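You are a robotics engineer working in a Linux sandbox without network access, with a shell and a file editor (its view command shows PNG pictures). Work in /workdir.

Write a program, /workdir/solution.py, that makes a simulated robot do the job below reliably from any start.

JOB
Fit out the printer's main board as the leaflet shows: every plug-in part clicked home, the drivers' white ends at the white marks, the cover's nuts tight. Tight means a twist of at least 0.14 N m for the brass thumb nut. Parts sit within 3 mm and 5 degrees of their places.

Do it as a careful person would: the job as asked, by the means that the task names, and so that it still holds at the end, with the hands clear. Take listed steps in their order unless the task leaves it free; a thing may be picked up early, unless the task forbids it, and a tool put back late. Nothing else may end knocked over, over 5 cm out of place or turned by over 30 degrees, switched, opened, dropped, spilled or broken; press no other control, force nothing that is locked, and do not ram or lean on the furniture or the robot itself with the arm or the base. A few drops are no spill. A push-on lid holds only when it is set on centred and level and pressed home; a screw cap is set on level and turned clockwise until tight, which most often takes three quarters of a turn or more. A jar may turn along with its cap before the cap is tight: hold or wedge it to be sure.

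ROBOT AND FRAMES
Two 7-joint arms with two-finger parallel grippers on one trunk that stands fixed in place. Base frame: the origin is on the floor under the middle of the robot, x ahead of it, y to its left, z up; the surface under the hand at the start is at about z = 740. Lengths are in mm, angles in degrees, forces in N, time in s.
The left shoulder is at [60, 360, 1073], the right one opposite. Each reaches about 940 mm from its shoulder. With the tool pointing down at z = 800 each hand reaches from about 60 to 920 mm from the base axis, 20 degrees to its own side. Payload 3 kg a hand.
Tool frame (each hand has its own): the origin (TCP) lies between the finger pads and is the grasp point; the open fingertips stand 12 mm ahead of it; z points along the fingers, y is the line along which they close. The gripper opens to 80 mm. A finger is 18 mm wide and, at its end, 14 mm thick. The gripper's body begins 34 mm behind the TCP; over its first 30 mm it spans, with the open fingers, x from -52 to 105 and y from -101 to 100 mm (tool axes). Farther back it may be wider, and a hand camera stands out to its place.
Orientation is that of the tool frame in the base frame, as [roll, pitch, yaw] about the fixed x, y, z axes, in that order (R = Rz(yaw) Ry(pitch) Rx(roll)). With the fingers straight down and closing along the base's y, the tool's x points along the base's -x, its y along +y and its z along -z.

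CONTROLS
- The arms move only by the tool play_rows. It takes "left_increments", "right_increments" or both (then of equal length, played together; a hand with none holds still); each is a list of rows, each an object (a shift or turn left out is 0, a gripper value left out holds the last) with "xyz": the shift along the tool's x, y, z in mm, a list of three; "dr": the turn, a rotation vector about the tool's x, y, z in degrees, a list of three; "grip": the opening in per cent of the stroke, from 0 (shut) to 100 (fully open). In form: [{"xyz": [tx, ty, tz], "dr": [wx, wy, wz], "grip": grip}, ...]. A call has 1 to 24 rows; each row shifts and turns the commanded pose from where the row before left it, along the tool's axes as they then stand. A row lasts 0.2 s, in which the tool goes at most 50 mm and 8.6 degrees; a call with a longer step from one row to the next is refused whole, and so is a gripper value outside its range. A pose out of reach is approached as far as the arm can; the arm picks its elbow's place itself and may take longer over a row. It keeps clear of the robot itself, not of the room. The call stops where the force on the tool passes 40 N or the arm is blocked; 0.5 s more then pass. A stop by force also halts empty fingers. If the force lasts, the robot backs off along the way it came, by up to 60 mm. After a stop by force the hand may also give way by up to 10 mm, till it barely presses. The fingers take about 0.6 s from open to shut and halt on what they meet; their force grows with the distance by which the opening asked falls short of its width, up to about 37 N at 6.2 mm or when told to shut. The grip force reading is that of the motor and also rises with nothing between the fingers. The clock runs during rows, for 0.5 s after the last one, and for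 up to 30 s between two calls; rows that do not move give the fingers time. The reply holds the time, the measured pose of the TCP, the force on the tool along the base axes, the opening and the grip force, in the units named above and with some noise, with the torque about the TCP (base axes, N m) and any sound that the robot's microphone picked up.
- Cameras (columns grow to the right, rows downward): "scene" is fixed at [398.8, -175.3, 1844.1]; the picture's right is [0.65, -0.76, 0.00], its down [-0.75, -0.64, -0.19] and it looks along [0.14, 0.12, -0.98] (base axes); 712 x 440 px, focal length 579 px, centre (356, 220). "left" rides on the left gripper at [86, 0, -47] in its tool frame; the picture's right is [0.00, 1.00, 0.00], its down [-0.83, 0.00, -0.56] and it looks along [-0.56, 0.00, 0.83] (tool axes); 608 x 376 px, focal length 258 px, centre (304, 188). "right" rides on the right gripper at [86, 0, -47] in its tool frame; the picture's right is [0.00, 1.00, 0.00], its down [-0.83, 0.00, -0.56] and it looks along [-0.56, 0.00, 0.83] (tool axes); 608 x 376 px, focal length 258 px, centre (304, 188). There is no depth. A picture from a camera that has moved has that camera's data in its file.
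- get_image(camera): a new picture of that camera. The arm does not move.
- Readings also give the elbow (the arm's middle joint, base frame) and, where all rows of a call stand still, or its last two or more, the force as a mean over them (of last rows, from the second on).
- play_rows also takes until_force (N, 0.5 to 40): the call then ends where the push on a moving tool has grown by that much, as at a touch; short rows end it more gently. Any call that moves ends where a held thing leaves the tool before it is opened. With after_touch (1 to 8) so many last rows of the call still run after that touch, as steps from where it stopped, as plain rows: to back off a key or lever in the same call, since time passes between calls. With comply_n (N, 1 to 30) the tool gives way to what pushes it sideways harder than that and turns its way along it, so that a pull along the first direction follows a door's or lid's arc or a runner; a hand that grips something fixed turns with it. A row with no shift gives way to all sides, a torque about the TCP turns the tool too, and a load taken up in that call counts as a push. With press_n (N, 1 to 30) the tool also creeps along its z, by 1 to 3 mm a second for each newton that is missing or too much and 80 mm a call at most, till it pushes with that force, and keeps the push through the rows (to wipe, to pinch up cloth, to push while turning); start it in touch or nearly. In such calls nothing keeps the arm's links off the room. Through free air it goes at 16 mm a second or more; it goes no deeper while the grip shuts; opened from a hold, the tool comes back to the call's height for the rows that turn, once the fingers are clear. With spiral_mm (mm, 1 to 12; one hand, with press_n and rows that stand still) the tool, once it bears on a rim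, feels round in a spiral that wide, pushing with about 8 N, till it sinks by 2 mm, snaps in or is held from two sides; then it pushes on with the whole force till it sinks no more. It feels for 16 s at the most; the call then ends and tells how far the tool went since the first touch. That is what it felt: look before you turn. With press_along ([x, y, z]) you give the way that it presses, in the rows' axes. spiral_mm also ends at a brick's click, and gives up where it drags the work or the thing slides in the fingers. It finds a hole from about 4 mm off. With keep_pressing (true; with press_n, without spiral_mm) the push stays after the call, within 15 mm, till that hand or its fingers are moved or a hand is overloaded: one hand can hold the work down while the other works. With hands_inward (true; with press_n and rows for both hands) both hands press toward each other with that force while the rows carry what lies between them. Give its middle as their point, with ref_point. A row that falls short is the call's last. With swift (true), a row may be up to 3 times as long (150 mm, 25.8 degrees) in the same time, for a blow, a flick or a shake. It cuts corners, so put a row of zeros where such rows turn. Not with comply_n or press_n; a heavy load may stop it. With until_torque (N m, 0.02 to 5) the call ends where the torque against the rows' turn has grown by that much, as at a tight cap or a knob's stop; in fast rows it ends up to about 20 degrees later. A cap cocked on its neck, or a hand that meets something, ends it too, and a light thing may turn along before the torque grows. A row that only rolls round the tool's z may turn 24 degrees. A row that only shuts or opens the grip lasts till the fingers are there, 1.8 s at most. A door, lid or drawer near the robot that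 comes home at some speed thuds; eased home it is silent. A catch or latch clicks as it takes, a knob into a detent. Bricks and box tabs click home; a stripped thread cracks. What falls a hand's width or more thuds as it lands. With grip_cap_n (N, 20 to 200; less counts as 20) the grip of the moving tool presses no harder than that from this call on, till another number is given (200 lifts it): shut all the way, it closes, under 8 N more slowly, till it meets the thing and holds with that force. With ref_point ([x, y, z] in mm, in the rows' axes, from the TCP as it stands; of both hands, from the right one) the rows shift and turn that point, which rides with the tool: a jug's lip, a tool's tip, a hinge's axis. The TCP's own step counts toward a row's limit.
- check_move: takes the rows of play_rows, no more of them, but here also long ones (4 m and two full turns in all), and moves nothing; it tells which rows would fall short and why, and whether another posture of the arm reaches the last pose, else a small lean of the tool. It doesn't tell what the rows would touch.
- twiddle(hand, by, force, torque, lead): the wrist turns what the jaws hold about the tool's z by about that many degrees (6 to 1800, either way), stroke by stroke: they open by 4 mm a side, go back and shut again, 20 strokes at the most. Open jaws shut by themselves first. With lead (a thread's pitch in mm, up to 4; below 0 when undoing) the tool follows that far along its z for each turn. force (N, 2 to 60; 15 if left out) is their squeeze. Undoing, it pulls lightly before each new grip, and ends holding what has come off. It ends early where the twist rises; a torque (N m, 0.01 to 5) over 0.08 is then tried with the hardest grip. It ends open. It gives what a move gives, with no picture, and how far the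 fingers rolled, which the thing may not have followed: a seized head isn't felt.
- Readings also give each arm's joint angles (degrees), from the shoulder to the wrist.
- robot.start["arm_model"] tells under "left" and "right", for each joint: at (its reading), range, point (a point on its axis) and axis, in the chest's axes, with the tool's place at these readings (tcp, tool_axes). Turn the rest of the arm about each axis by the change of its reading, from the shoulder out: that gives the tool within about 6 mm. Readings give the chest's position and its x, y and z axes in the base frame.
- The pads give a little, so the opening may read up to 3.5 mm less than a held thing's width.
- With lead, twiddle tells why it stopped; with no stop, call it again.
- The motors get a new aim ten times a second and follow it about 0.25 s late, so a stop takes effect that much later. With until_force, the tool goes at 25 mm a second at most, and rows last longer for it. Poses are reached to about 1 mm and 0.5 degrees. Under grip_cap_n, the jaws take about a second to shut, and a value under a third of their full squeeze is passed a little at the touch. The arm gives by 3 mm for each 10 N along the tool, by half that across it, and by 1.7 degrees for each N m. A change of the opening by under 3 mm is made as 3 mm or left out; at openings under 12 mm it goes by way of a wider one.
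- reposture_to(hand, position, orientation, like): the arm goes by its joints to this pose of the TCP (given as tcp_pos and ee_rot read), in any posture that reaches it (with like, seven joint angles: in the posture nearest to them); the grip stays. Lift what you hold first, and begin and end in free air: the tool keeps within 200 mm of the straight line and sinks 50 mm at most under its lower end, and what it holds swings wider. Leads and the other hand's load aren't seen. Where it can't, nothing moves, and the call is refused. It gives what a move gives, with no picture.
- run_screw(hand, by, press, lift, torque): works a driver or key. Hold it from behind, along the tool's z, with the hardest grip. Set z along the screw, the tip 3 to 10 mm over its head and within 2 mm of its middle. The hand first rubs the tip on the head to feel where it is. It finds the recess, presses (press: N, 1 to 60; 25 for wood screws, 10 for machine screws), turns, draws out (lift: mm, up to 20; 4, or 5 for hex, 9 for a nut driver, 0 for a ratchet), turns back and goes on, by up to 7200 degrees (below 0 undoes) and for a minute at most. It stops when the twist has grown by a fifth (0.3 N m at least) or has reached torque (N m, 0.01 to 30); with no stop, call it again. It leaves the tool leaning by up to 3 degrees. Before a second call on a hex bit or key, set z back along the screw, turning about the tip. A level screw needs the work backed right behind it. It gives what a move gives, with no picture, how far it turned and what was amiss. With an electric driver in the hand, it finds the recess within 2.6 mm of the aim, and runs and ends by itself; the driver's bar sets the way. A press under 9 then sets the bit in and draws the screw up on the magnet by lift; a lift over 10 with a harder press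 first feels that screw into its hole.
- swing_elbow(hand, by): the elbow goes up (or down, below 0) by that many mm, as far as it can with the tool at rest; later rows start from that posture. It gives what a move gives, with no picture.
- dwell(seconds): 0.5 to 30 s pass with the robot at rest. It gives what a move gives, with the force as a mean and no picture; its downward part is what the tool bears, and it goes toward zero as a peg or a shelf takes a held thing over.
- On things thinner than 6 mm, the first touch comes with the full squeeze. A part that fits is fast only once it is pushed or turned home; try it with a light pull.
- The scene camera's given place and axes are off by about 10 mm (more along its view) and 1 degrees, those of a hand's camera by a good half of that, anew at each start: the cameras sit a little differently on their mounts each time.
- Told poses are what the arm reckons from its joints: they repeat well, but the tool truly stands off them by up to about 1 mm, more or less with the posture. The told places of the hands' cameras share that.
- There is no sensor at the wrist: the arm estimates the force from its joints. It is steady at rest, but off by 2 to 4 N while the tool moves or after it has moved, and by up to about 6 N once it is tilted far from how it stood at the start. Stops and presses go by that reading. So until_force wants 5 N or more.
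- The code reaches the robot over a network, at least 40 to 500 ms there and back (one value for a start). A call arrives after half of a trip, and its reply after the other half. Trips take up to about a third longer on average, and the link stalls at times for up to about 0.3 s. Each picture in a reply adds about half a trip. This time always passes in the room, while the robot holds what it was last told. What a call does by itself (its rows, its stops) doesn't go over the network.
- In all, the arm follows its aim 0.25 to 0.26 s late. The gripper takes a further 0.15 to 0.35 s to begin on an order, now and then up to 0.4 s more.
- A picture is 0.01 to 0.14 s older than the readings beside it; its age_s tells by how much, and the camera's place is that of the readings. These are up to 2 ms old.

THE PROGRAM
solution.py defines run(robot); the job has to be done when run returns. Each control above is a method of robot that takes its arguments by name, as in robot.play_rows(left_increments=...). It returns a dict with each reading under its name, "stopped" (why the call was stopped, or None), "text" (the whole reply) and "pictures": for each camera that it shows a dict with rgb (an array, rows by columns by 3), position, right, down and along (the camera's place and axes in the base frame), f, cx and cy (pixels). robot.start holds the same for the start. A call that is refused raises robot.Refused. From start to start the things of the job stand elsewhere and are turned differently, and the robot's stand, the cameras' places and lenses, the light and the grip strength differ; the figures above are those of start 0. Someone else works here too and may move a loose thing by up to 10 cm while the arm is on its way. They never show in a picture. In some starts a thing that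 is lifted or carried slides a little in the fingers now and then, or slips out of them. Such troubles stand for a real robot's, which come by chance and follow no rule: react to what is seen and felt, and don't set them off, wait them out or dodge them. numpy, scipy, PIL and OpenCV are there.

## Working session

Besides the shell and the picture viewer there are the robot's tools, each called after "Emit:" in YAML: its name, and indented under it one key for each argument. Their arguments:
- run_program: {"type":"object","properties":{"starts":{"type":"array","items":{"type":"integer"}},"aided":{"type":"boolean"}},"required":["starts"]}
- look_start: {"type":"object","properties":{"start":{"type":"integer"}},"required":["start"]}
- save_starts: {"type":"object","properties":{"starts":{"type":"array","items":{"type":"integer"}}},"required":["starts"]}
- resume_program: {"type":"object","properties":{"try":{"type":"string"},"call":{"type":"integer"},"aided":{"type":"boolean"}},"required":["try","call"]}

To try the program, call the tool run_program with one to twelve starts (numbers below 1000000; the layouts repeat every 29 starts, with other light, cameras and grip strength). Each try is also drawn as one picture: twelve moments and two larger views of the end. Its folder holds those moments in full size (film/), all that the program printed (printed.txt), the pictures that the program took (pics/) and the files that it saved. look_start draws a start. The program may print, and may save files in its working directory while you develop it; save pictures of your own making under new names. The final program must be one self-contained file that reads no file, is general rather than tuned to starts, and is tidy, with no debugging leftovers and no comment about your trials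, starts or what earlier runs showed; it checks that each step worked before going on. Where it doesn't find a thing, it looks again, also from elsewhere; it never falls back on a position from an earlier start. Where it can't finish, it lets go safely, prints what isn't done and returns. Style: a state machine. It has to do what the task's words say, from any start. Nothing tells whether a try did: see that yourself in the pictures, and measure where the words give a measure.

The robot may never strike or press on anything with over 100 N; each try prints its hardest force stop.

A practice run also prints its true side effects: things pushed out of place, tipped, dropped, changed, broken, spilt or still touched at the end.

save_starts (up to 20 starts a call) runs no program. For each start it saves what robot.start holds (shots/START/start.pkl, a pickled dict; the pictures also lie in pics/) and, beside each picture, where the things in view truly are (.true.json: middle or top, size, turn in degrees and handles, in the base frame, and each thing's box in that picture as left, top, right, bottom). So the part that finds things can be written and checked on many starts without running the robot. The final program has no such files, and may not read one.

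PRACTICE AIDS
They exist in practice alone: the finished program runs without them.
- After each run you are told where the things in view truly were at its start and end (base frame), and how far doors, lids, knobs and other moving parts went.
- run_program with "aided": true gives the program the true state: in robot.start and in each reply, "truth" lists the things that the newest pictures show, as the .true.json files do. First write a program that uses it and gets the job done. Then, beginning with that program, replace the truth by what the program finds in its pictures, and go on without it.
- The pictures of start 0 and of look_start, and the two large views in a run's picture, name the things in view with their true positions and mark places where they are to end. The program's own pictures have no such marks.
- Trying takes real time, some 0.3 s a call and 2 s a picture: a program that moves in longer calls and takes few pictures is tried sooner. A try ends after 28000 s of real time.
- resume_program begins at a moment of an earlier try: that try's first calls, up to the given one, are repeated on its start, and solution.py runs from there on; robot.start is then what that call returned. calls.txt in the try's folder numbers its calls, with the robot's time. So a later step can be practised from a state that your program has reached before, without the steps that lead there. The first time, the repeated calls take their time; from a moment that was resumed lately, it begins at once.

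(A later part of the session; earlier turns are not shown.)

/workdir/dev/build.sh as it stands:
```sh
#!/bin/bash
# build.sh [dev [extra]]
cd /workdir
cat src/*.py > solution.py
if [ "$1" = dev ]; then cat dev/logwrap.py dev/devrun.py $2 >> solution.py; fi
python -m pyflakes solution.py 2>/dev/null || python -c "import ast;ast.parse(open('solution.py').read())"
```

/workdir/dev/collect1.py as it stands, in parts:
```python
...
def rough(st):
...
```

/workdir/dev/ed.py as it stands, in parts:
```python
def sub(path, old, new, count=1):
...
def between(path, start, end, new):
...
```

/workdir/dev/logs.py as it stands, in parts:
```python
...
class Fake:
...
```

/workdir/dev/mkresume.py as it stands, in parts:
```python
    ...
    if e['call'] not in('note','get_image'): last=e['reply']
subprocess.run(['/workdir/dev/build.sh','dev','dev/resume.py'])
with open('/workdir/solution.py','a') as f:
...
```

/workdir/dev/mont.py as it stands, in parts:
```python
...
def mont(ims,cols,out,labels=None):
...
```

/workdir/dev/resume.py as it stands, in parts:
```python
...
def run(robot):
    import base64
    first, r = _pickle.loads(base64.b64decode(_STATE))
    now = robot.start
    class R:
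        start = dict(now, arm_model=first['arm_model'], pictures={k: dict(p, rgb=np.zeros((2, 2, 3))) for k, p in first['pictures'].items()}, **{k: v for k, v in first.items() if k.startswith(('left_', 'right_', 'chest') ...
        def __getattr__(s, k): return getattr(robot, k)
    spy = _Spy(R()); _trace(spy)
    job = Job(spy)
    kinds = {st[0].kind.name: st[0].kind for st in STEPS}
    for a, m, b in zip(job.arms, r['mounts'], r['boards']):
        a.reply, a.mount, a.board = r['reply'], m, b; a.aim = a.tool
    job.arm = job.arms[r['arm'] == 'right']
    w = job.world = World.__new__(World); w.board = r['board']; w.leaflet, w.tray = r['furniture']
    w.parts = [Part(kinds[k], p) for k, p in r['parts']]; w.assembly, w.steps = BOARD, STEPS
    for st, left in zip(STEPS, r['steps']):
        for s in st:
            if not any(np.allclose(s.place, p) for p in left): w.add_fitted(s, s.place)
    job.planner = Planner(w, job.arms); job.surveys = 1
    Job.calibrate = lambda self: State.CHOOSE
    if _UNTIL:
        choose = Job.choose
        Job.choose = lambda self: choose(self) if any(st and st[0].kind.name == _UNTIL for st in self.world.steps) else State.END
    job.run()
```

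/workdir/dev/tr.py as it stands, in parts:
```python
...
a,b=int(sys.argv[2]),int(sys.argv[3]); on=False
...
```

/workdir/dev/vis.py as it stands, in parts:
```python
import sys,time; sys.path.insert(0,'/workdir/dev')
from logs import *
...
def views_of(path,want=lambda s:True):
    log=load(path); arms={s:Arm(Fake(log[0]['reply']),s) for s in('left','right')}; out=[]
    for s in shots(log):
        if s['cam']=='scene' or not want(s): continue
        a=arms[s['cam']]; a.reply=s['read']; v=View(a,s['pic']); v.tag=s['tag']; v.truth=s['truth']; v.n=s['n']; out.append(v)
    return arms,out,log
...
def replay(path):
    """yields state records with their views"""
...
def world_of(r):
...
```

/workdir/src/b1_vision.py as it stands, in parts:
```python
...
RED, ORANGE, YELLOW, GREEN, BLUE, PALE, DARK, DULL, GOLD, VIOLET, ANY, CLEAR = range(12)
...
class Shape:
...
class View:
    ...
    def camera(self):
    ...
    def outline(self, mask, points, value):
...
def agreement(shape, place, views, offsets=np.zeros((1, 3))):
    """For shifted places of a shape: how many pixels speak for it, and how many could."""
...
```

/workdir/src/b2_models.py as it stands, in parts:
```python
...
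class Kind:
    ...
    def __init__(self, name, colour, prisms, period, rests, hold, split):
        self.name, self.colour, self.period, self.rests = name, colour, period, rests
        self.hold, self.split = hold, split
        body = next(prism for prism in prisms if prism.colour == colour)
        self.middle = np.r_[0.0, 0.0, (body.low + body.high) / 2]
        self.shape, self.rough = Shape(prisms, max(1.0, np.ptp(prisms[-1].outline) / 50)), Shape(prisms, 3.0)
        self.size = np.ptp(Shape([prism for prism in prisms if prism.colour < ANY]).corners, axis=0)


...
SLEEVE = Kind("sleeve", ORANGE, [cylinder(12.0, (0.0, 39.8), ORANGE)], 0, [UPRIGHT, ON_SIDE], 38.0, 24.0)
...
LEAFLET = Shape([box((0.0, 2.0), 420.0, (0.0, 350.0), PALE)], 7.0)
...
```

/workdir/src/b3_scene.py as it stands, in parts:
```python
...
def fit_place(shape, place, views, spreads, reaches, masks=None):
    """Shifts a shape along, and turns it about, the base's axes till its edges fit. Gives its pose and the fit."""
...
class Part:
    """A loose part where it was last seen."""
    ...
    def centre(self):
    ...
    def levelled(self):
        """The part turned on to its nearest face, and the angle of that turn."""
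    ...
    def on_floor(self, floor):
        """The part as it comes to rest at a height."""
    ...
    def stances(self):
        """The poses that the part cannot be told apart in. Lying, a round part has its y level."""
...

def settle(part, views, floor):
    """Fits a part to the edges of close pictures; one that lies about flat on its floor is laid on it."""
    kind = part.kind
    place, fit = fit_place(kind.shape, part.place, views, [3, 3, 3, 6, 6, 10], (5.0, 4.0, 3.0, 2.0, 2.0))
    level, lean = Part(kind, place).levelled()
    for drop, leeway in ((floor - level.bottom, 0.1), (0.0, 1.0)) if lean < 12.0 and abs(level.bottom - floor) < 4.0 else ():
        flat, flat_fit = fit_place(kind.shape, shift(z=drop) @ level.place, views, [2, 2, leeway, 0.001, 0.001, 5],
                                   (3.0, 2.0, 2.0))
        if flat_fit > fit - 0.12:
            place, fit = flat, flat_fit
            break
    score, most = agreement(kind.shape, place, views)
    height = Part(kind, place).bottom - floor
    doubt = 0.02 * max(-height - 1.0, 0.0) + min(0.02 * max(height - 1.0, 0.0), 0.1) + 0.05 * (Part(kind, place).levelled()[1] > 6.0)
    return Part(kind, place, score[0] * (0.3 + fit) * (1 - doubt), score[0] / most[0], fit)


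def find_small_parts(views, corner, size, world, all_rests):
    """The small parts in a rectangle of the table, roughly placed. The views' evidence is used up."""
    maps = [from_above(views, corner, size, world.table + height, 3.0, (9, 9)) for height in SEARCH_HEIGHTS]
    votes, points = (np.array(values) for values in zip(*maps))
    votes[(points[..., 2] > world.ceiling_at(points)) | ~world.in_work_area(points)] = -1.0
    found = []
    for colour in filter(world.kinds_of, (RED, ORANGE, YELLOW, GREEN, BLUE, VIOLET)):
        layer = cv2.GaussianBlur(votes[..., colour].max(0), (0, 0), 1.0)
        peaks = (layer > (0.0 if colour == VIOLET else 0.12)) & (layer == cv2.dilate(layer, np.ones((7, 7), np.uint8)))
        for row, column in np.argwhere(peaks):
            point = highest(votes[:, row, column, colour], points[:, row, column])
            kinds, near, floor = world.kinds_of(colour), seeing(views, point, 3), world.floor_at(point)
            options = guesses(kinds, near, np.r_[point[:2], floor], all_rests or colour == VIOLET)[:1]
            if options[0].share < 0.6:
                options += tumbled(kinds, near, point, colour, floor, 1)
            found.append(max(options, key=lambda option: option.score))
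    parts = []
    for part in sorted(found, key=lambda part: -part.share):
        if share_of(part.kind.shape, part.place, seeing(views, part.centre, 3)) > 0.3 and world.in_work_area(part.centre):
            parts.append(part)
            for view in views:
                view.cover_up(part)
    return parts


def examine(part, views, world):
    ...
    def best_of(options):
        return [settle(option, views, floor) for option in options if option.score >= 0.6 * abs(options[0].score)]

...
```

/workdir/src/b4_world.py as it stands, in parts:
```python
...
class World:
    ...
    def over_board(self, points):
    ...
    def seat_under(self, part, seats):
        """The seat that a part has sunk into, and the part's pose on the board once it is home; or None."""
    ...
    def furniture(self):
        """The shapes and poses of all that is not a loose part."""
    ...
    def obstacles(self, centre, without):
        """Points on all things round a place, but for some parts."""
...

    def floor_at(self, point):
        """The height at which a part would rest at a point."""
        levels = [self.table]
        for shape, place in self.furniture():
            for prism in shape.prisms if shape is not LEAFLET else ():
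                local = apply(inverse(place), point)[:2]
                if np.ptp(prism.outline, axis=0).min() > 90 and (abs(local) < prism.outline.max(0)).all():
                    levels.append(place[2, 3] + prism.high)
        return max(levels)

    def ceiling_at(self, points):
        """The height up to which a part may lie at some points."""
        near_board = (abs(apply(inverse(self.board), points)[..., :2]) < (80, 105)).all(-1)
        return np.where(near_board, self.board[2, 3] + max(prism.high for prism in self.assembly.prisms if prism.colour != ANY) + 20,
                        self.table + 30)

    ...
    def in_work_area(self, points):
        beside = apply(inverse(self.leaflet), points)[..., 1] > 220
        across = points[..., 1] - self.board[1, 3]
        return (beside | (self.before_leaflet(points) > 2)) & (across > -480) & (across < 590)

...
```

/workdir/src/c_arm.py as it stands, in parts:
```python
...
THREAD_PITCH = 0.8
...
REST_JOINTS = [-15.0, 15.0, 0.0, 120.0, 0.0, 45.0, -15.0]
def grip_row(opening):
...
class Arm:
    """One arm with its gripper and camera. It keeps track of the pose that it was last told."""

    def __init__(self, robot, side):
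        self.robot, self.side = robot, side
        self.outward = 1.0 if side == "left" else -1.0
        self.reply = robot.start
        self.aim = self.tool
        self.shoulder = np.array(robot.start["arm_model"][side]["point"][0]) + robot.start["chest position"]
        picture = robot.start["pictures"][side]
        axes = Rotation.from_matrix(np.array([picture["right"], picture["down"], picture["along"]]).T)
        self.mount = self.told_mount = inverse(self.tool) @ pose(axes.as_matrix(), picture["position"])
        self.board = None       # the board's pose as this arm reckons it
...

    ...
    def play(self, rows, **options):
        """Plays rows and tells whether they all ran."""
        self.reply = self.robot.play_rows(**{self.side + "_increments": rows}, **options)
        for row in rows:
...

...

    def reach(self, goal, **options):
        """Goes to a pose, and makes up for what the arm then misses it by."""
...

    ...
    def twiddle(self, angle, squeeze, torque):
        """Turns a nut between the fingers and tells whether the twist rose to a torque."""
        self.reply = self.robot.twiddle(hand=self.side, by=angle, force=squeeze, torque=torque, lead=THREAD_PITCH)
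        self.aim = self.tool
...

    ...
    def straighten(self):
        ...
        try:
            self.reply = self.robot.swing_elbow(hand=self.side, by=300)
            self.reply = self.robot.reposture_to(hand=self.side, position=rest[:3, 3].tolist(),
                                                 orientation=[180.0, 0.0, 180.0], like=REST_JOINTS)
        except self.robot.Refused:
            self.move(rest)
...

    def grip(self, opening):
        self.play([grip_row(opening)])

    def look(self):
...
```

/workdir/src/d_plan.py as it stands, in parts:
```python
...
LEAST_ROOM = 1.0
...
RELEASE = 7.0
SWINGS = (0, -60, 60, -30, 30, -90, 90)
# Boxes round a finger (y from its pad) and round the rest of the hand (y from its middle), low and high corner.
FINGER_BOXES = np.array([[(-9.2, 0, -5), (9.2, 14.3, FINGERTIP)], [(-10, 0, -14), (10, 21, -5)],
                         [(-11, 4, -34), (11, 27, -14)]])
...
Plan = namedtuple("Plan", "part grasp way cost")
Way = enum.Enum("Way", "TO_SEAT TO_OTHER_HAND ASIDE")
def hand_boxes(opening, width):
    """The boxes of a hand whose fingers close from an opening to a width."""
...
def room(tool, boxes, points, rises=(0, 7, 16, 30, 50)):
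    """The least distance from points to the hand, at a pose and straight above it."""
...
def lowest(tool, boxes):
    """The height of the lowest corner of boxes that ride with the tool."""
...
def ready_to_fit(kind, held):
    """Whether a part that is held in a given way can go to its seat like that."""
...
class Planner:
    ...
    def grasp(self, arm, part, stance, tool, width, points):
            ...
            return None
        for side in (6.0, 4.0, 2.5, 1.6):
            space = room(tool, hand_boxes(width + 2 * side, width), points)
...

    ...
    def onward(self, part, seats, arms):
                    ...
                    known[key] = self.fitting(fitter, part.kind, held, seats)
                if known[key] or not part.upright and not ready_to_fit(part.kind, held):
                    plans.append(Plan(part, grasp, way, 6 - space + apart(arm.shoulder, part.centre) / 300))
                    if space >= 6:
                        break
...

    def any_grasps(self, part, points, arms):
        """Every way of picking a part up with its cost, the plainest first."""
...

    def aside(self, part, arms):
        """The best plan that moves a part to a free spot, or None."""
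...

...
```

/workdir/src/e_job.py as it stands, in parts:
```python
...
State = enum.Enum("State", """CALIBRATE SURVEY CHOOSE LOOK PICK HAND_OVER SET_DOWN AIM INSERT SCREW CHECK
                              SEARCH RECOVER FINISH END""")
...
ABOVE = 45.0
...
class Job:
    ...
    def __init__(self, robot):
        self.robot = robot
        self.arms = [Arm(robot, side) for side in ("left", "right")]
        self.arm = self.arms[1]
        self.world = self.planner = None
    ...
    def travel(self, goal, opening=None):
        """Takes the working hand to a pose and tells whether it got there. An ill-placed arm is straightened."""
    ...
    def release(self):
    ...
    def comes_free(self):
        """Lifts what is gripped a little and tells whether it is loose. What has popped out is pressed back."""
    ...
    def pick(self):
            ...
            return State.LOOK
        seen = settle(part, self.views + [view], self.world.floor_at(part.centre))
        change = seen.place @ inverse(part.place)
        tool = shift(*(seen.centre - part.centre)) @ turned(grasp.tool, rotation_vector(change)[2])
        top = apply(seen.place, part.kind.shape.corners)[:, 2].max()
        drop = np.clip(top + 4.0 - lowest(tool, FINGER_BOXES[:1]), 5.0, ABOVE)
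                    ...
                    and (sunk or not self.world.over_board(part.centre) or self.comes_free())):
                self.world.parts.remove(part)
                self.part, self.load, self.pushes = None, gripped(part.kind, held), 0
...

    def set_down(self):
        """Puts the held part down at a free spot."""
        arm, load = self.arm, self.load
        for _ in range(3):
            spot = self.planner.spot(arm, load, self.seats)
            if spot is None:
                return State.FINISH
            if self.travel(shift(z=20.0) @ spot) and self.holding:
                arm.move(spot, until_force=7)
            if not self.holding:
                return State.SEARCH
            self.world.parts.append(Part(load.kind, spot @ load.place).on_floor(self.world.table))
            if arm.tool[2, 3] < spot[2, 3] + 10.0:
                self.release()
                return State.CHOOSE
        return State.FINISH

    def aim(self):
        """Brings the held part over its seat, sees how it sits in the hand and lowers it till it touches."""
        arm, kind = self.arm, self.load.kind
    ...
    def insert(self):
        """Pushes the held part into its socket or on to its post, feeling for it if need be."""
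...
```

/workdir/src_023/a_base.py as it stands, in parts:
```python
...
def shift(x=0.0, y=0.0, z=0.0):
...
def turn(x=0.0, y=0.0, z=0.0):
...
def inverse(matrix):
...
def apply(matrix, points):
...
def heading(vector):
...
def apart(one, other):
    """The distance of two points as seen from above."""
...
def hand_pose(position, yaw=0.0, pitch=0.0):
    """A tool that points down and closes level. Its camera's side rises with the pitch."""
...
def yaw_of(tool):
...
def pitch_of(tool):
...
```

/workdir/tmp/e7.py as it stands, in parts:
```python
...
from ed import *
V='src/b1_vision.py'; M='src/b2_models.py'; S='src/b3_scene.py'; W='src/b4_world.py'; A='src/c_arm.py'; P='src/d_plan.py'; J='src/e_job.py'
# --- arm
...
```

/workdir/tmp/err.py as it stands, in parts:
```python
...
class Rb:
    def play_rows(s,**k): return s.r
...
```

```bash
cd /workdir; python dev/tr.py 026_start18 640 700 v | cut -c1-150 ; python dev/tr.py 026_start19 1130 1236 | cut -c1-150 | grep -v twiddle | head -40; python dev/calls.py 026_start19 1349 1353 | cut -c1-260; python dev/calls.py 026_start17 576 581 | cut -c1-220;  python dev/calls.py 026_start17 616 621 | cut -c1-220
```

```text
640 r choose>LOOK sleeve [466. -20. 760.] TO_SEAT o12 p0
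640 r look>CHOOSE sleeve [466.8 -20. 739.6] y-6 t0 s0.97 f0.83
644 r choose>PICK sleeve [467. -20. 760.] TO_SEAT o12 p0
644 r pick>AIM gap 11.6 held [ 0.4 0. 37.5] p-0.3 s1.00 f0.00
651 r aim>INSERT gap 11.6 held [ 0.4 0. 37.3] p-0.3 s0.92 f0.97 seat [ 50. -75.] board [-0.3 -0.2 -0. ]
656 r insert>CHECK off [ 0.3 0.3 -0. ]
find_fitted d [0. 0.2 0.2] s0.90 f0.79
656 r check>CHOOSE
659 r choose>LOOK cover [ 645. -453. 753.] TO_SEAT o12 p-0
659 r look>CHOOSE cover [ 645.4 -452.4 739.8] y14 t0 s0.85 f0.82
663 r choose>PICK cover [ 645. -452. 753.] TO_SEAT o12 p0
663 r pick>AIM gap 39.8 held [-0.3 -0. 20.6] p0.1 s1.00 f0.00
670 r aim>SET_DOWN gap 39.3 held [-0.3 -0. 20.6] p0.1 s1.00 f0.00 seat [0. 0.] board [0. 0. 0.]
675 play_rows {} [429.8, 30.2, 773.5] the force on the tool changed by as much as was asked
677 play_rows {} [394.8, -170.4, 772.7] the force on the tool changed by as much as was asked
679 play_rows {} [394.4, 231.8, 772.7] the force on the tool changed by as much as was asked
673 r set_down>FINISH
680 play_rows {} [394.9, 231.0, 772.9] the force on the tool changed by as much as was asked
679 r finish>END
1143 r choose>LOOK nut [ 580. -195. 809.] TO_SEAT o12 p-0
find_fitted d [ 0. -0. -0.1] s-0.92 f0.10
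1143 r look>CHOOSE
1147 l choose>LOOK nut [652. 39. 749.] TO_SEAT o8 p-0
1150 l look>CHOOSE nut [652. 38.9 739.5] y3 t0 s0.98 f0.78
1154 l pick>AIM gap 18.5 held [-0.5 -0. 15.5] p-0.2 s1.00 f0.00
1162 l aim>INSERT gap 18.5 held [-0.5 0. 15.3] p-0.2 s0.94 f0.34 seat [50. 75.] board [ 0.5 0.3 -0. ]
1170 play_rows {'press_n': 10.0, 'spiral_mm': 4} [679.8, -45.0, 818.6] the left tool went since the first touch: [0.1, 0.0, -0.7] | it sank and bears 
1169 l insert>SCREW off [-0.2 0.2 3.9]
1170 l screw>CHECK tight True
find_fitted d [-0.1 -0.1 -0.2] s0.96 f0.81
1181 l check>CHOOSE
1182 l choose>SURVEY nut [652. 39. 749.] TO_SEAT o12 p0
1182 r survey>CHOOSE 2 parts ['[ 629.8 -120.1 755.7] y0 t0', '[ 630.1 -120. 755.7] y0 t0']
1201 r choose>LOOK nut [ 680. -195. 809.] TO_SEAT o12 p-0
find_fitted d [-0.1 0.1 -0.1] s-0.99 f0.13
1201 r look>CHOOSE
1205 l choose>LOOK nut [668. 78. 749.] TO_SEAT o8 p-0
1208 l look>CHOOSE nut [668.9 85.8 749.2] y-95 t90 s0.94 f0.61
1212 l pick>SET_DOWN gap 15.7 held [ 3.9 -7.5 5.6] p35.6 s1.00 f0.00
1221 l set_down>CHOOSE
1225 l choose>LOOK nut [469. -21. 749.] TO_OTHER_HAND o12 p-0
1225 l look>CHOOSE nut [468.7 -10.7 749.1] y-71 t90 s0.93 f0.67
1229 l pick>HAND_OVER gap 17.9 held [ 0.3 -0. 6. ] p-89.7 s1.00 f0.00
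find_offered d [-0.2 -0.7 -0.3] rot [ 1.3 -0. 0. ] s1.00 f0.83
find_offered d [ 0. 0.5 -0.2] rot [-0.6 -0. -0. ] s1.00 f0.71
1236 r hand_over>AIM gap 17.4 held [ 0.5 0. 23.3] p0.1 s1.00 f0.00
1349 r 6 [0 0 0]  {'press_n': 10.0, 'spiral_mm': 4} t 3169.7 [679.8, -194.9, 818.3] [179.6, 0.0, 119.6] F [3.1, 15.3, 5.5] g 18.5  the right tool went since the first touch: [-0.1, 0.0, -1.5]
1350 r 2 [  0.    0.2 -30. ]  {'until_force': 20} t 3172.0 [677.7, -203.7, 843.8] [-179.9, 0.2, 119.1] F [-2.3, 0.7, -1.5] g 18.5  
-- aim
1351 r 6 [6.4 6.5 8.3] [26]  t 3174.6 [680.9, -194.6, 835.2] [-179.8, -0.1, 120.2] F [0.3, 0.1, -2.3] g 26.3  
1352 r 1 [0 0 0]   t 3175.7 [680.9, -194.6, 835.2] [-179.8, -0.1, 120.2] F [0.4, 0.0, -2.2] g 26.3  
1353 r 1 [0 0 0] [0]  t 3177.0 [680.9, -194.6, 835.2] [-179.8, -0.1, 120.2] F [0.4, 0.1, -2.3] g 0.0  
-- search
-- look
576 r 2 [-0.2  0.1 -0.6]   t 1613.2 [676.3, -93.5, 786.3] [179.9, -14.0, -174.3] F [0.3, -0.7, -0.1] g 38.0  
577 r 2 [-2.5  0.  10.1]  {'until_force': 10} t 1614.8 [677.0, -93.2, 776.1] [-180.0, -14.0, -174.3] F [0.2, -1.7, -1.0] g 38.0  
578 r 1 [0 0 0] [0]  t 1616.4 [676.8, -90.6, 781.7] [179.7, -13.7, -174.1] F [-3.3, 0.5, 6.7] g 0.0  
579 r 1 [0 0 0] [38]  t 1618.5 [677.0, -90.5, 781.0] [179.7, -13.7, -174.1] F [-0.6, -0.9, -1.3] g 38.0  
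580 r 3 [ 10.7   0.2 -43.7]   t 1620.1 [677.1, -93.0, 821.5] [179.8, -14.1, -174.1] F [-0.9, 0.1, -1.8] g 38.0  
-- look
581 r 10 [-38.2  36.3 -48. ] [80]  t 1623.5 [732.0, -67.1, 863.1] [-179.7, 0.1, 142.9] F [-0.8, -0.4, -1.5] g 79.8  
616 r 2 [ 0.5 -0.  -0.3]   t 1743.8 [677.4, -93.5, 786.1] [-179.8, -13.8, 176.1] F [-0.3, -1.8, -1.3] g 40.9  
617 r 2 [ 0.2 -0.2  0.5]   t 1745.2 [676.7, -93.8, 785.3] [-179.8, -13.8, 176.1] F [-0.1, -2.3, -2.4] g 40.9  
618 r 2 [-2.5  0.  10.2]  {'until_force': 10} t 1746.7 [676.9, -93.9, 774.8] [-179.8, -13.8, 176.1] F [0.6, -1.6, -1.5] g 40.9  
619 r 1 [0 0 0] [0]  t 1748.8 [676.5, -89.7, 782.0] [179.9, -13.8, 176.9] F [-1.3, -2.4, -0.1] g 0.0  stopped in row 1 (right hand): the held thing left the tool; the commanded pose is now the measured one
620 r 1 [0 0 0] [41]  t 1750.5 [676.4, -89.9, 781.0] [179.9, -13.8, 176.9] F [-0.4, -1.5, -1.3] g 41.6  
621 r 3 [ 10.7   0.1 -43.7]   t 1752.1 [676.2, -89.8, 826.6] [179.9, -13.7, 176.9] F [-0.5, -1.3, -1.4] g 41.6  
-- look
```

```bash
cd /workdir; python dev/show.py 026_start17:568:70 026_start17:580:70 026_start19:1429:200 026_start19:1451:200
```

```text
026_start17:568:70 spacer sleeve [676.0, -94.0, 763.0] 135.0 90 [755.0, 770.0]
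026_start17:580:70 spacer sleeve [675.0, -93.0, 762.0] 138.0 90 [755.0, 769.0]
026_start19:1429:200 spacer sleeve [580.0, -195.0, 776.0] 163.0 0 [756.0, 796.0]
026_start19:1451:200 spacer sleeve [580.0, -195.0, 776.0] 163.0 0 [756.0, 796.0]
```

View /workdir/tmp/a.png

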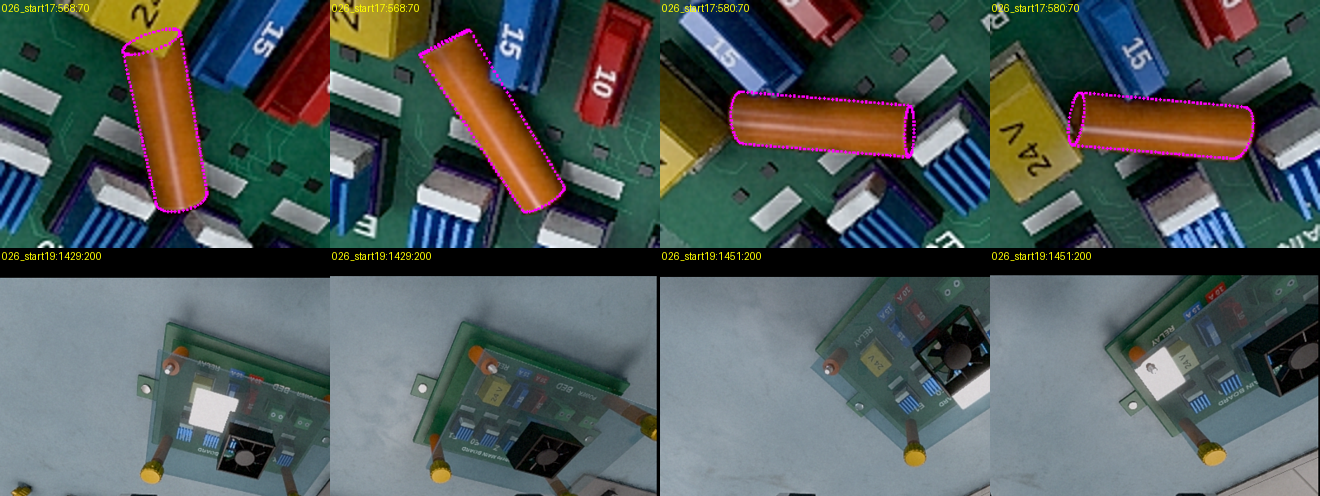

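```bash
cd /workdir; grep -n 'SEARCH' runs/026_start19/trace.txt | tail -5 | cut -c1-140; python dev/tr.py 026_start19 1040 1143 | cut -c1-150 | grep -v twiddle; cat > tmp/miss.py <<'E'
import sys; sys.path.insert(0,'/workdir/dev')
from vis import *
R=replay('runs/026_start19'); r=[r for r in R if r['n']==1407 and r['views']][0]
print({tuple(t['centre']) for q in R if q['n']>1000 for v in q['views'] for t in v.truth or [] if 'nut' in t['name']})
mont([Image.fromarray(r['views'][k].rgb.astype('uint8')) for k in (2,3,5,6)],2,'tmp/a.png',list('2356'))
E
python tmp/miss.py
```

```text
316: 976 t1990 c 0.1 l  40 aim>SEARCH gap 0.0 held [-0.9 -0.  15.4] p-0.0 s1.00 f0.00 seat [-50.  75.] board [0. 0. 0.]
351:1073 t2431 c 0.2 l   0 aim>SEARCH gap 0.0 held [ 0.8 -0.  17.1] p0.2 s1.00 f0.00 seat [50. 75.] board [0. 0. 0.]
363:1117 t2520 c 0.2 l   5 aim>SEARCH gap 0.0 held [-0.2 -0.  16.3] p0.0 s1.00 f0.00 seat [50. 75.] board [0. 0. 0.]
411:1267 t2998 c 0.1 r -35 aim>SEARCH gap 0.0 held [ 0.2 -0.  15.3] p0.1 s1.00 f0.00 seat [ 50. -75.] board [0. 0. 0.]
438:1350 t3177 c 0.1 r  -5 aim>SEARCH gap 0.0 held [ 0.  -0.1 15.3] p0.0 s0.92 f0.45 seat [ 50. -75.] board [0. 0. 0.]
1055 r choose>LOOK nut [ 580. -195. 809.] TO_SEAT o12 p-0
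find_fitted d [-0.2 -0.3 0.2] s-1.00 f0.23
1055 r look>CHOOSE
1059 l choose>LOOK nut [615. 160. 749.] TO_SEAT o12 p-0
1062 l look>CHOOSE nut [615.4 160. 739.4] y1 t0 s0.97 f0.66
1066 l pick>AIM gap 18.2 held [ 0.8 -0. 17.1] p0.2 s1.00 f0.00
1074 play_rows {} [660.8, 14.2, 852.5] heard: thud
1073 l aim>SEARCH gap 0.0 held [ 0.8 -0. 17.1] p0.2 s1.00 f0.00 seat [50. 75.] board [0. 0. 0.]
1076 l look>CHOOSE nut [652.6 38.8 738. ] y2 t0 s0.97 f0.75
1080 l choose>SURVEY nut [615. 160. 749.] TO_SEAT o12 p-0
1080 r survey>CHOOSE 3 parts ['[ 629.8 -120.1 755.7] y0 t0', '[ 630.1 -120. 755.7] y0 t0']
1099 r choose>LOOK nut [ 580. -195. 809.] TO_SEAT o12 p-0
find_fitted d [ 0.1 -0. 0.2] s-0.91 f0.09
1099 r look>CHOOSE
1103 l choose>LOOK nut [600. 45. 749.] TO_SEAT o12 p-0
1106 l look>CHOOSE nut [601.2 44.8 739.5] y-0 t0 s0.97 f0.71
1110 l pick>AIM gap 18.5 held [-0.2 -0. 16.3] p0.0 s1.00 f0.00
1117 l aim>SEARCH gap 0.0 held [-0.2 -0. 16.3] p0.0 s1.00 f0.00 seat [50. 75.] board [0. 0. 0.]
1120 l look>CHOOSE
1124 l choose>SURVEY nut [601. 45. 749.] TO_SEAT o12 p-0
1124 r survey>CHOOSE 3 parts ['[ 629.8 -120.1 755.7] y0 t0', '[ 630.1 -120. 755.7] y0 t0']
1143 r choose>LOOK nut [ 580. -195. 809.] TO_SEAT o12 p-0
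find_fitted d [ 0. -0. -0.1] s-0.92 f0.10
1143 r look>CHOOSE
{(470.0, -9.0, 900.0), (680.0, -45.0, 828.0), (653.0, 39.0, 748.0), (680.0, -195.0, 808.0), (680.0, -45.0, 808.0), (668.0, 79.0, 750.0), (616.0, 161.0, 748.0), (735.0, -440.0, 750.0), (580.0, -45.0, 808.0), (471.0, -18.0, 750.0), (680.0, -195.0, 813.0), (601.0, 45.0, 748.0), (652.0, 40.0, 748.0), (465.0, -21.0, 748.0)}
```

View /workdir/tmp/a.png

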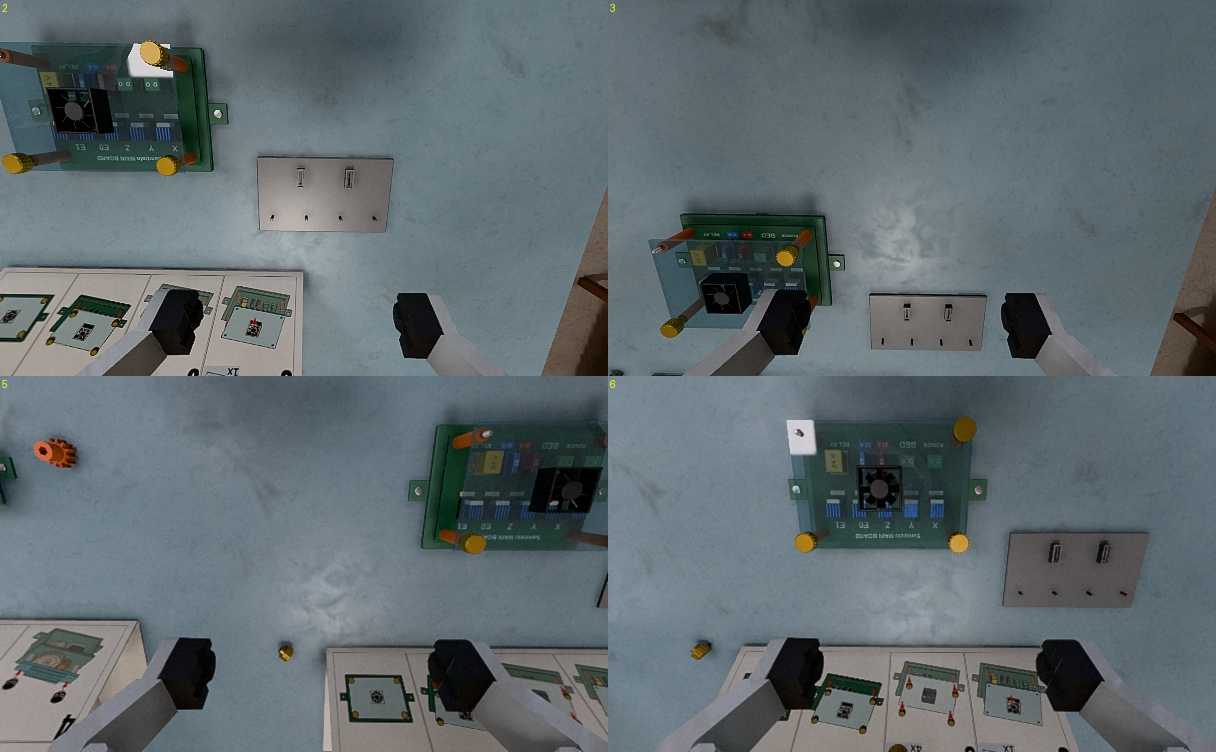

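```bash
cd /workdir; cat > tmp/e8.py <<'E'
import sys; sys.path.insert(0,'/workdir/dev')
from ed import *
V='src/b1_vision.py'; M='src/b2_models.py'; S='src/b3_scene.py'; W='src/b4_world.py'; A='src/c_arm.py'; P='src/d_plan.py'; J='src/e_job.py'
# --- shared readings
sub(A,'''    """One arm with its gripper and camera. It keeps track of the pose that it was last told."""

    def __init__(self, robot, side):
        self.robot, self.side = robot, side
''','''    """One arm with its gripper and camera. It keeps track of the pose that it was last told."""

    def __init__(self, robot, side, reply):
        self.robot, self.side = robot, side
        self.reply = reply      # the newest readings, which both arms share
''')
sub(A,"        self.reply = robot.start\n","")
sub(A,'''self.reply = self.robot.play_rows(**{self.side + "_increments": rows}, **options)''','''self.reply.update(self.robot.play_rows(**{self.side + "_increments": rows}, **options))''')
sub(A,"self.reply = self.robot.twiddle(hand=self.side, by=angle, force=squeeze, torque=torque, lead=THREAD_PITCH)","self.reply.update(self.robot.twiddle(hand=self.side, by=angle, force=squeeze, torque=torque, lead=THREAD_PITCH))")
sub(A,'''            self.reply = self.robot.swing_elbow(hand=self.side, by=300)
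            self.reply = self.robot.reposture_to(hand=self.side, position=rest[:3, 3].tolist(),
                                                 orientation=[180.0, 0.0, 180.0], like=REST_JOINTS)
''','''            self.reply.update(self.robot.swing_elbow(hand=self.side, by=300))
            self.reply.update(self.robot.reposture_to(hand=self.side, position=rest[:3, 3].tolist(),
                                                      orientation=[180.0, 0.0, 180.0], like=REST_JOINTS))
''')
sub(A,'''    def grip(self, opening):
        self.play([grip_row(opening)])
''','''    def grip(self, opening, gently=False):
        self.play([grip_row(opening)], grip_cap_n=20 if gently else 200)
''')
sub(A,'''    def reach(self''','''    def lower(self, depth, force):
        """Goes straight down, the last bit slowly, till a touch at the most."""
        down = -self.aim[2, :3]
        steps = [max(depth - 3.0, 0.0) / 2] * 2 + [min(depth, 3.0) / 4] * 4
        return self.play([{"xyz": (step * down).tolist()} for step in steps] + [{}], until_force=force)

    def reach(self''')
sub(J,'''        self.arms = [Arm(robot, side) for side in ("left", "right")]
''','''        readings = dict(robot.start)
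        self.arms = [Arm(robot, side, readings) for side in ("left", "right")]
''')
# --- floor
between(W,"    def floor_at(","    def ceiling_at(",'''    def floor_at(self, points, inset=0.0):
        """The height at which a part would rest at some points."""
        floor = self.table + 0.0 * points[..., 2]
        for shape, place in self.furniture():
            for prism in shape.prisms if shape is not LEAFLET else ():
                if np.ptp(prism.outline, axis=0).min() > 90:
                    over = (abs(apply(inverse(place), points)[..., :2]) < prism.outline.max(0) - inset).all(-1)
                    floor = np.maximum(floor, over * (place[2, 3] + prism.high))
        return floor

    def clearance(self, part):
        """How far a part is above what it could rest on."""
        points = apply(part.place, part.kind.rough.points)
        return (points[:, 2] - self.floor_at(points, 2.5)).min()

''')
between(S,"def settle(","def find_small_parts(",'''def settle(part, views, world):
    """Fits a part to the edges of close pictures; one that lies about flat on its floor is laid on it."""
    kind = part.kind
    place, fit = fit_place(kind.shape, part.place, views, [3, 3, 3, 6, 6, 10], (5.0, 4.0, 3.0, 2.0, 2.0))
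    level, lean = Part(kind, place).levelled()
    height = world.clearance(level)
    for drop, leeway in ((height, 0.1), (0.0, 1.0)) if lean < 12.0 and abs(height) < 4.0 else ():
        flat, flat_fit = fit_place(kind.shape, shift(z=-drop) @ level.place, views, [2, 2, leeway, 0.001, 0.001, 5],
                                   (3.0, 2.0, 2.0))
        if flat_fit > fit - 0.12:
            place, fit = flat, flat_fit
            break
    score, most = agreement(kind.shape, place, views)
    height, lean = world.clearance(Part(kind, place)), Part(kind, place).levelled()[1]
    doubt = np.interp(height, (-5.0, -1.5, 1.0, 6.0), (0.6, 0.0, 0.0, 0.1)) + 0.05 * (lean > 6.0)
    return Part(kind, place, score[0] * (0.3 + fit) * (1 - doubt), score[0] / most[0], fit)


''')
sub(S,"settle(option, views, floor)","settle(option, views, world)")
sub(J,"settle(part, self.views + [view], self.world.floor_at(part.centre))","settle(part, self.views + [view], self.world)")
sub(W,'''        beside = apply(inverse(self.leaflet), points)[..., 1] > 220
        across = points[..., 1] - self.board[1, 3]
''','''        along, across = apply(inverse(self.leaflet), points)[..., 1], points[..., 1] - self.board[1, 3]
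        beside = (abs(along) > 215) & (along > -370)
''')
# --- planner
sub(P,'''                if known[key] or not part.upright and not ready_to_fit(part.kind, held):
                    plans.append(Plan(part, grasp, way, 6 - space + apart(arm.shoulder, part.centre) / 300))
''','''                if known[key] or not part.upright:
                    cost = 6 - space + apart(arm.shoulder, part.centre) / 300 + 3 * (not known[key])
                    plans.append(Plan(part, grasp, way, cost))
''')
between(P,"    def any_grasps(","    def aside(",'''    def closings(self, part):
        """The yaws along which the fingers may close on a part, with their costs."""
        costs = {}
        for askew, stance, axis, sign in itertools.product((0, 22, -22), part.stances(), range(3), (1, -1)):
            if abs(stance[2, axis]) < 0.6:
                yaw = (heading(sign * stance[:3, axis]) - 90 + askew) % 360
                costs.setdefault(yaw // 15, (yaw, abs(askew) / 3 + 4 * abs(stance[2, axis])))
        along_rows = [(heading(self.world.board[:3, 0]) + angle, 8.0) for angle in range(0, 360, 90)]
        return list(costs.values()) + along_rows * bool(self.world.over_board(part.centre))

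    def any_grasps(self, part, points, arms):
        """Every way of picking a part up with its cost, the plainest first."""
        kind, middle = part.kind, apply(part.place, (0, 0, part.kind.size[2] / 2))
        low = part.bottom + (max(kind.hold - 15.0, 2.0) if part.upright else 0.6)
        heights = {max(low, part.centre[2] - 7.0): 0.0, max(low, part.centre[2] - 4.0) + 1.5: 2.0}
        if kind.period:
            heights[max(low, part.centre[2]) + 2.5] = 5.0
        near = points[np.linalg.norm(points - middle, axis=1) < 55]
        options = [(cost + abs(pitch) / 15 + abs(slide) / 4 + heights[height], yaw, pitch, slide, height)
                   for (yaw, cost), pitch, slide, height in itertools.product(self.closings(part), PITCHES, SLIDES, heights)]
        for cost, yaw, pitch, slide, height in sorted(options):
            length, width, _ = np.ptp(apply(turn(z=-yaw) @ part.place, kind.solid), axis=0)
            if abs(slide) > length / 2 + 2:
                continue
            tool = hand_pose(apply(hand_pose(middle, yaw), (slide, 0, 0)), yaw, pitch) @ shift(z=-5.0)
            tool = shift(z=height - lowest(tool, FINGER_BOXES[:1])) @ tool
            if room(tool, hand_boxes(width + 2 * SIDE_GAPS[-1], width)[:2], near, (0,)) > LEAST_ROOM:
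                for grasp, space in filter(None, (self.grasp(arm, part, part.place, tool, width, points) for arm in arms)):
                    yield grasp, cost + 6 - space + apart(grasp.arm.shoulder, middle) / 300

''')
sub(P,"for side in (6.0, 4.0, 2.5, 1.6):","for side in SIDE_GAPS:")
sub(P,"SWINGS = (0, -60, 60, -30, 30, -90, 90)\n","""SIDE_GAPS = (6.0, 4.0, 2.5, 1.6)
# What is tried to find room: the hand's turns aside for a look, its pitches and its shifts along the pads for a grasp.
SWINGS = (0, -60, 60, -30, 30, -90, 90)
PITCHES = (0, 14, -14, 27, -27, 40, -40)
SLIDES = (0, 2, -2, 4, -4, 6, -6, 8, -8, 11, -11, 15, -15)
""")
sub(M,"        self.size = np.ptp(Shape([prism for prism in prisms if prism.colour < ANY]).corners, axis=0)\n",
"        self.solid = Shape([prism for prism in prisms if prism.colour < ANY]).corners\n        self.size = np.ptp(self.solid, axis=0)\n")
# --- job
between(J,"        top = apply(seen.place","                self.world.parts.remove(part)",'''        tool = shift(z=max(0.0, self.world.table + 0.5 - lowest(tool, FINGER_BOXES[:1]))) @ tool
        top = apply(seen.place, part.kind.shape.corners)[:, 2].max()
        drop = np.clip(top + 4.0 - lowest(tool, FINGER_BOXES[:1]), 5.0, ABOVE)
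        if arm.reach(shift(z=drop) @ tool):
            arm.lower(drop, 10)
        if arm.tool[2, 3] < tool[2, 3] + 2.5:
            sunk = self.world.seat_under(seen, self.seats)
            anyhow = self.plan.way is Way.ASIDE and not sunk
            arm.grip(0.0, gently=anyhow)
            held = inverse(arm.tool) @ change @ grasp.tool @ grasp.held
            if (max(part.kind.size.min() - 3.5, 2.5 if anyhow else 0.6 * grasp.width) < arm.gap < grasp.width + 2.0
                    and (sunk or not self.world.over_board(part.centre) or self.comes_free())):
''')
between(J,"    def set_down(","    def aim(",'''    def set_down(self):
        """Puts the held part down at a free spot. If it touches early at two spots, it has slid in the fingers."""
        arm, load = self.arm, self.load
        for leeway in (8.0, ABOVE, ABOVE):
            spot = self.planner.spot(arm, load, self.seats)
            if spot is None:
                return State.FINISH
            arrived = self.travel(shift(z=ABOVE) @ spot) and self.holding
            if arrived:
                arm.lower(ABOVE, 7)
            if not self.holding:
                return State.SEARCH
            self.world.parts.append(Part(load.kind, spot @ load.place).on_floor(self.world.table))
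            if arrived and arm.tool[2, 3] < spot[2, 3] + leeway:
                self.release()
                return State.CHOOSE
        return State.FINISH

''')
for f in ('dev/vis.py',): 
    sub(f,"Arm(Fake(log[0]['reply']),s)","Arm(Fake(log[0]['reply']),s,dict(log[0]['reply']))",2)
sub('dev/resume.py',"a.reply, a.mount, a.board = r['reply'], m, b;","a.reply.update(r['reply']); a.mount, a.board = m, b;")
E
python tmp/e8.py; dev/build.sh dev; python dev/cases.py 026; export OMP_NUM_THREADS=1 OPENBLAS_NUM_THREADS=1; time python dev/tlook.py '*' hard 2>&1 | cut -c1-170
```

```text
024_start15:159 5s driver d2.4 a9 t93 s0.85 f0.47
024_start15:170 5s driver d2.3 a11 t93 s0.80 f0.54
024_start17:364 1s MISSED terminal block [552.0, -124.0, 748.0] t90
024_start17:740 1s nut d2.6 a0 t0 s0.91 f0.81
024_start17:886 1s nut d99.0 a99 tNone s0.97 f0.67
026_start14:680 1s nut d99.0 a99 tNone s0.95 f0.68
026_start14:719 1s nut d99.0 a99 tNone s0.96 f0.66
026_start14:733 1s nut d99.0 a99 tNone s0.96 f0.75
026_start15:794 1s FALSE sleeve [721.  82. 745.] s0.99
026_start15:873 2s cover d99.0 a99 tNone s0.67 f0.73
026_start19:211 1s relay d0.6 a0 t90 s0.94 f0.65; MISSED blue fuse [487.0, -161.0, 743.0] t90
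026_start19:567 1s MISSED terminal block [602.0, -68.0, 769.0] t0
026_start19:979 1s nut d218.8 a2 t0 s0.95 f0.78
026_start19:1076 1s nut d2.6 a0 t0 s0.97 f0.75
124 cases 14 bad; cpu mean 2.1 max 7.3
real	2m13.289s
user	4m20.533s
sys	0m1.790s
```

```bash
cd /workdir; cat > tmp/p1.py <<'E'
import sys; sys.path.insert(0,'/workdir/dev')
from vis import *
R=replay('runs/026_start17'); r=[r for r in R if r['n']==572 and r['state']=='choose'][0]
w=world_of(r); P=Planner(w,r['arms']); part=[p for p in w.parts if p.kind is SLEEVE][0]; print(part.centre,part.bottom,w.board[:3,3])
t=time.process_time()
for g,c in itertools.islice(P.any_grasps(part,w.obstacles(part.centre,[part]),r['arms']),12): print(g.arm.side,g.tool[:3,3].round(1),round(yaw_of(g.tool)),round(pitch_of(g.tool)),round(g.opening,1),round(g.width,1),round(c,1))
print(time.process_time()-t)
E
OMP_NUM_THREADS=1 python tmp/p1.py; python dev/mkresume.py 026_start17 565 until=sleeve
```

```text
[675.58 -93.49 762.86] 756.8607186654757 [679.93 -69.77 755.36]
left [675.6 -93.5 769.8] 0 0 41.8 36.8 14.5
right [675.6 -93.5 769.8] 0 0 41.8 36.8 14.2
left [675.6 -93.5 769.8] -180 0 41.8 36.8 14.5
right [675.6 -93.5 769.8] -180 0 41.8 36.8 14.2
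left [677.6 -93.5 769.8] 0 0 41.8 36.8 15.1
right [677.6 -93.5 769.8] 0 0 41.8 36.8 14.8
left [677.6 -93.5 769.8] -180 0 41.8 36.8 15.1
right [677.6 -93.5 769.8] -180 0 41.8 36.8 14.8
right [676.8 -93.5 771.6] 0 14 40.0 36.8 16.1
right [676.8 -93.5 771.6] -180 -14 40.0 36.8 16.1
left [675.6 -93.5 772.7] 0 0 44.8 36.8 16.1
right [675.6 -93.5 772.7] 0 0 44.8 36.8 15.8
1.138470052
```

Emit:
resume_program:
  try: "026_start17"
  call: 565
  aided: true

```text
start 17: the program ran to its end; ended at 2477 s after 390 calls; force stops 1, the hardest at 40 N; side effects: none; picture: runs/027_start17/film.png
truly, at the start (base frame, mm): spacer sleeve middle [771.0, -22.0, 746.0], turned -90.0 degrees; spacer sleeve middle [806.0, 168.0, 766.0], turned 172.0 degrees; spacer sleeve middle [511.0, -8.0, 760.0], turned -149.0 degrees; spacer sleeve middle [554.0, -4.0, 760.0], turned -47.0 degrees; fan cover middle [763.0, -325.0, 752.0], turned -167.0 degrees; motor driver middle [688.0, 173.0, 751.0], turned -132.0 degrees; motor driver middle [555.0, 212.0, 751.0], turned 30.0 degrees; motor driver middle [606.0, 73.0, 751.0], turned -58.0 degrees; motor driver middle [574.0, 130.0, 751.0], turned -112.0 degrees; motor driver middle [478.0, -96.0, 751.0], turned -50.0 degrees; terminal block middle [473.0, -19.0, 751.0], turned -42.0 degrees; terminal block middle [536.0, -100.0, 751.0], turned 118.0 degrees; red fuse middle [728.0, 315.0, 743.0], turned -54.0 degrees; blue fuse middle [503.0, 252.0, 743.0], turned -143.0 degrees; yellow relay middle [520.0, -386.0, 753.0], turned 31.0 degrees; brass thumb nut middle [730.0, 270.0, 748.0], turned -52.0 degrees
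truly, at the end (base frame, mm): spacer sleeve middle [630.0, -145.0, 776.0], turned 3.0 degrees; spacer sleeve middle [730.0, 5.0, 776.0], turned -72.0 degrees; spacer sleeve middle [676.0, -94.0, 762.0], turned 137.0 degrees; spacer sleeve middle [630.0, 5.0, 776.0], turned -131.0 degrees; fan cover middle [763.0, -325.0, 752.0], turned -167.0 degrees; motor driver middle [701.0, -98.0, 768.0], turned -89.0 degrees; motor driver middle [701.0, -71.0, 768.0], turned -89.0 degrees; motor driver middle [700.0, -42.0, 767.0], turned -90.0 degrees; motor driver middle [700.0, -14.0, 767.0], turned -90.0 degrees; motor driver middle [700.0, -126.0, 767.0], turned -90.0 degrees; terminal block middle [652.0, -18.0, 768.0], turned 90.0 degrees; terminal block middle [652.0, -46.0, 768.0], turned 91.0 degrees; red fuse middle [652.0, -73.0, 766.0], turned -90.0 degrees; blue fuse middle [652.0, -92.0, 766.0], turned -90.0 degrees; yellow relay middle [652.0, -120.0, 769.0], turned 90.0 degrees; brass thumb nut middle [730.0, 270.0, 748.0], turned -52.0 degrees
Not done: 1 x sleeve
Not done: 1 x cover
Not done: 4 x nut
```

```bash
cd /workdir; python dev/tr.py 027_start17 0 110 v | cut -c1-150 | head -30; python dev/calls.py 027_start17 11 18 | cut -c1-220
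```

```text
0 r choose>LOOK sleeve [678. -92. 762.] ASIDE o8 p-0
3 r look>CHOOSE sleeve [ 661.7 -107.5 762.7] y46 t90 s0.88 f0.80
7 r choose>PICK sleeve [676. -93. 763.] ASIDE o5 p-0
13 play_rows {} [675.7, -93.9, 769.8] the force on the tool changed by as much as was asked
7 r pick>LOOK
15 r look>CHOOSE sleeve [ 662.5 -108.1 761.4] y46 t90 s0.94 f0.67
19 r choose>PICK sleeve [676. -94. 761.] ASIDE o8 p-0
27 play_rows {} [675.7, -93.6, 772.6] the force on the tool changed by as much as was asked
19 r pick>LOOK
29 r look>CHOOSE sleeve [ 661.6 -107.7 762.4] y45 t90 s0.86 f0.85
33 r choose>PICK sleeve [676. -94. 762.] ASIDE o8 p-0
39 play_rows {} [675.8, -93.6, 772.9] the force on the tool changed by as much as was asked
33 r pick>LOOK
41 r look>CHOOSE sleeve [ 662.7 -107.9 761.4] y46 t90 s0.86 f0.58
45 r choose>PICK sleeve [677. -94. 761.] ASIDE o5 p14
53 play_rows {} [675.6, -95.4, 774.6] the force on the tool changed by as much as was asked
45 r pick>LOOK
55 r look>CHOOSE sleeve [ 662.1 -107.2 761.4] y46 t90 s0.94 f0.69
59 r choose>PICK sleeve [676. -93. 761.] ASIDE o3 p-14
67 play_rows {} [675.9, -95.3, 774.1] the force on the tool changed by as much as was asked
59 r pick>LOOK
69 r look>CHOOSE sleeve [ 662. -107.8 764.2] y46 t93 s0.92 f0.83
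74 r choose>PICK sleeve [676. -94. 763.] ASIDE o5 p-14
74 r pick>LOOK
81 r look>CHOOSE sleeve [ 662.4 -108.8 761.4] y49 t90 s0.86 f0.69
85 r choose>PICK sleeve [676. -94. 761.] ASIDE o3 p14
90 play_rows {} [679.0, -93.1, 782.0] the held thing left the tool
85 r pick>LOOK
92 r look>CHOOSE sleeve [ 662. -108.4 762.7] y50 t90 s0.87 f0.84
97 r choose>PICK sleeve [675. -93. 763.] ASIDE o3 p27
11 r 7 [ 0.  -0.  15.3]  {'until_force': 10} t 1573.8 [675.3, -93.7, 769.5] [-180.0, -0.1, -179.7] F [1.7, -0.1, 0.0] g 42.0  
12 r 1 [0 0 0] [0] {'grip_cap_n': 20} t 1575.3 [675.6, -94.0, 769.7] [-179.9, 0.0, -179.1] F [2.3, -3.2, 0.6] g 32.8  
13 r 7 [ 0.  0. -6.]  {'until_force': 8} t 1577.4 [675.7, -93.9, 769.8] [-180.0, -0.1, -178.5] F [1.5, -1.1, 0.5] g 31.7  stopped in row 5 (right hand): the force on the tool changed by as much as was asked; the commande
14 r 1 [0 0 0] [42] {'grip_cap_n': 200} t 1578.7 [675.7, -93.9, 769.7] [180.0, -0.1, 180.0] F [0.1, -1.4, 0.9] g 41.8  
15 r 3 [  0.1   0.  -45. ]   t 1580.3 [674.7, -93.5, 814.5] [180.0, -0.1, 180.0] F [0.8, -0.1, -1.0] g 41.8  
-- look
16 r 9 [ -6.6 -60.6 -48.6] [80]  t 1583.7 [665.3, -154.7, 863.3] [-179.9, 0.1, 141.9] F [-0.7, 0.3, -0.6] g 79.8  
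17 pic right
18 r 6 [  0. 110.   0.] [80]  t 1586.6 [732.2, -67.5, 863.2] [-179.9, 0.1, 142.0] F [0.5, -1.9, -1.4] g 79.8  
```

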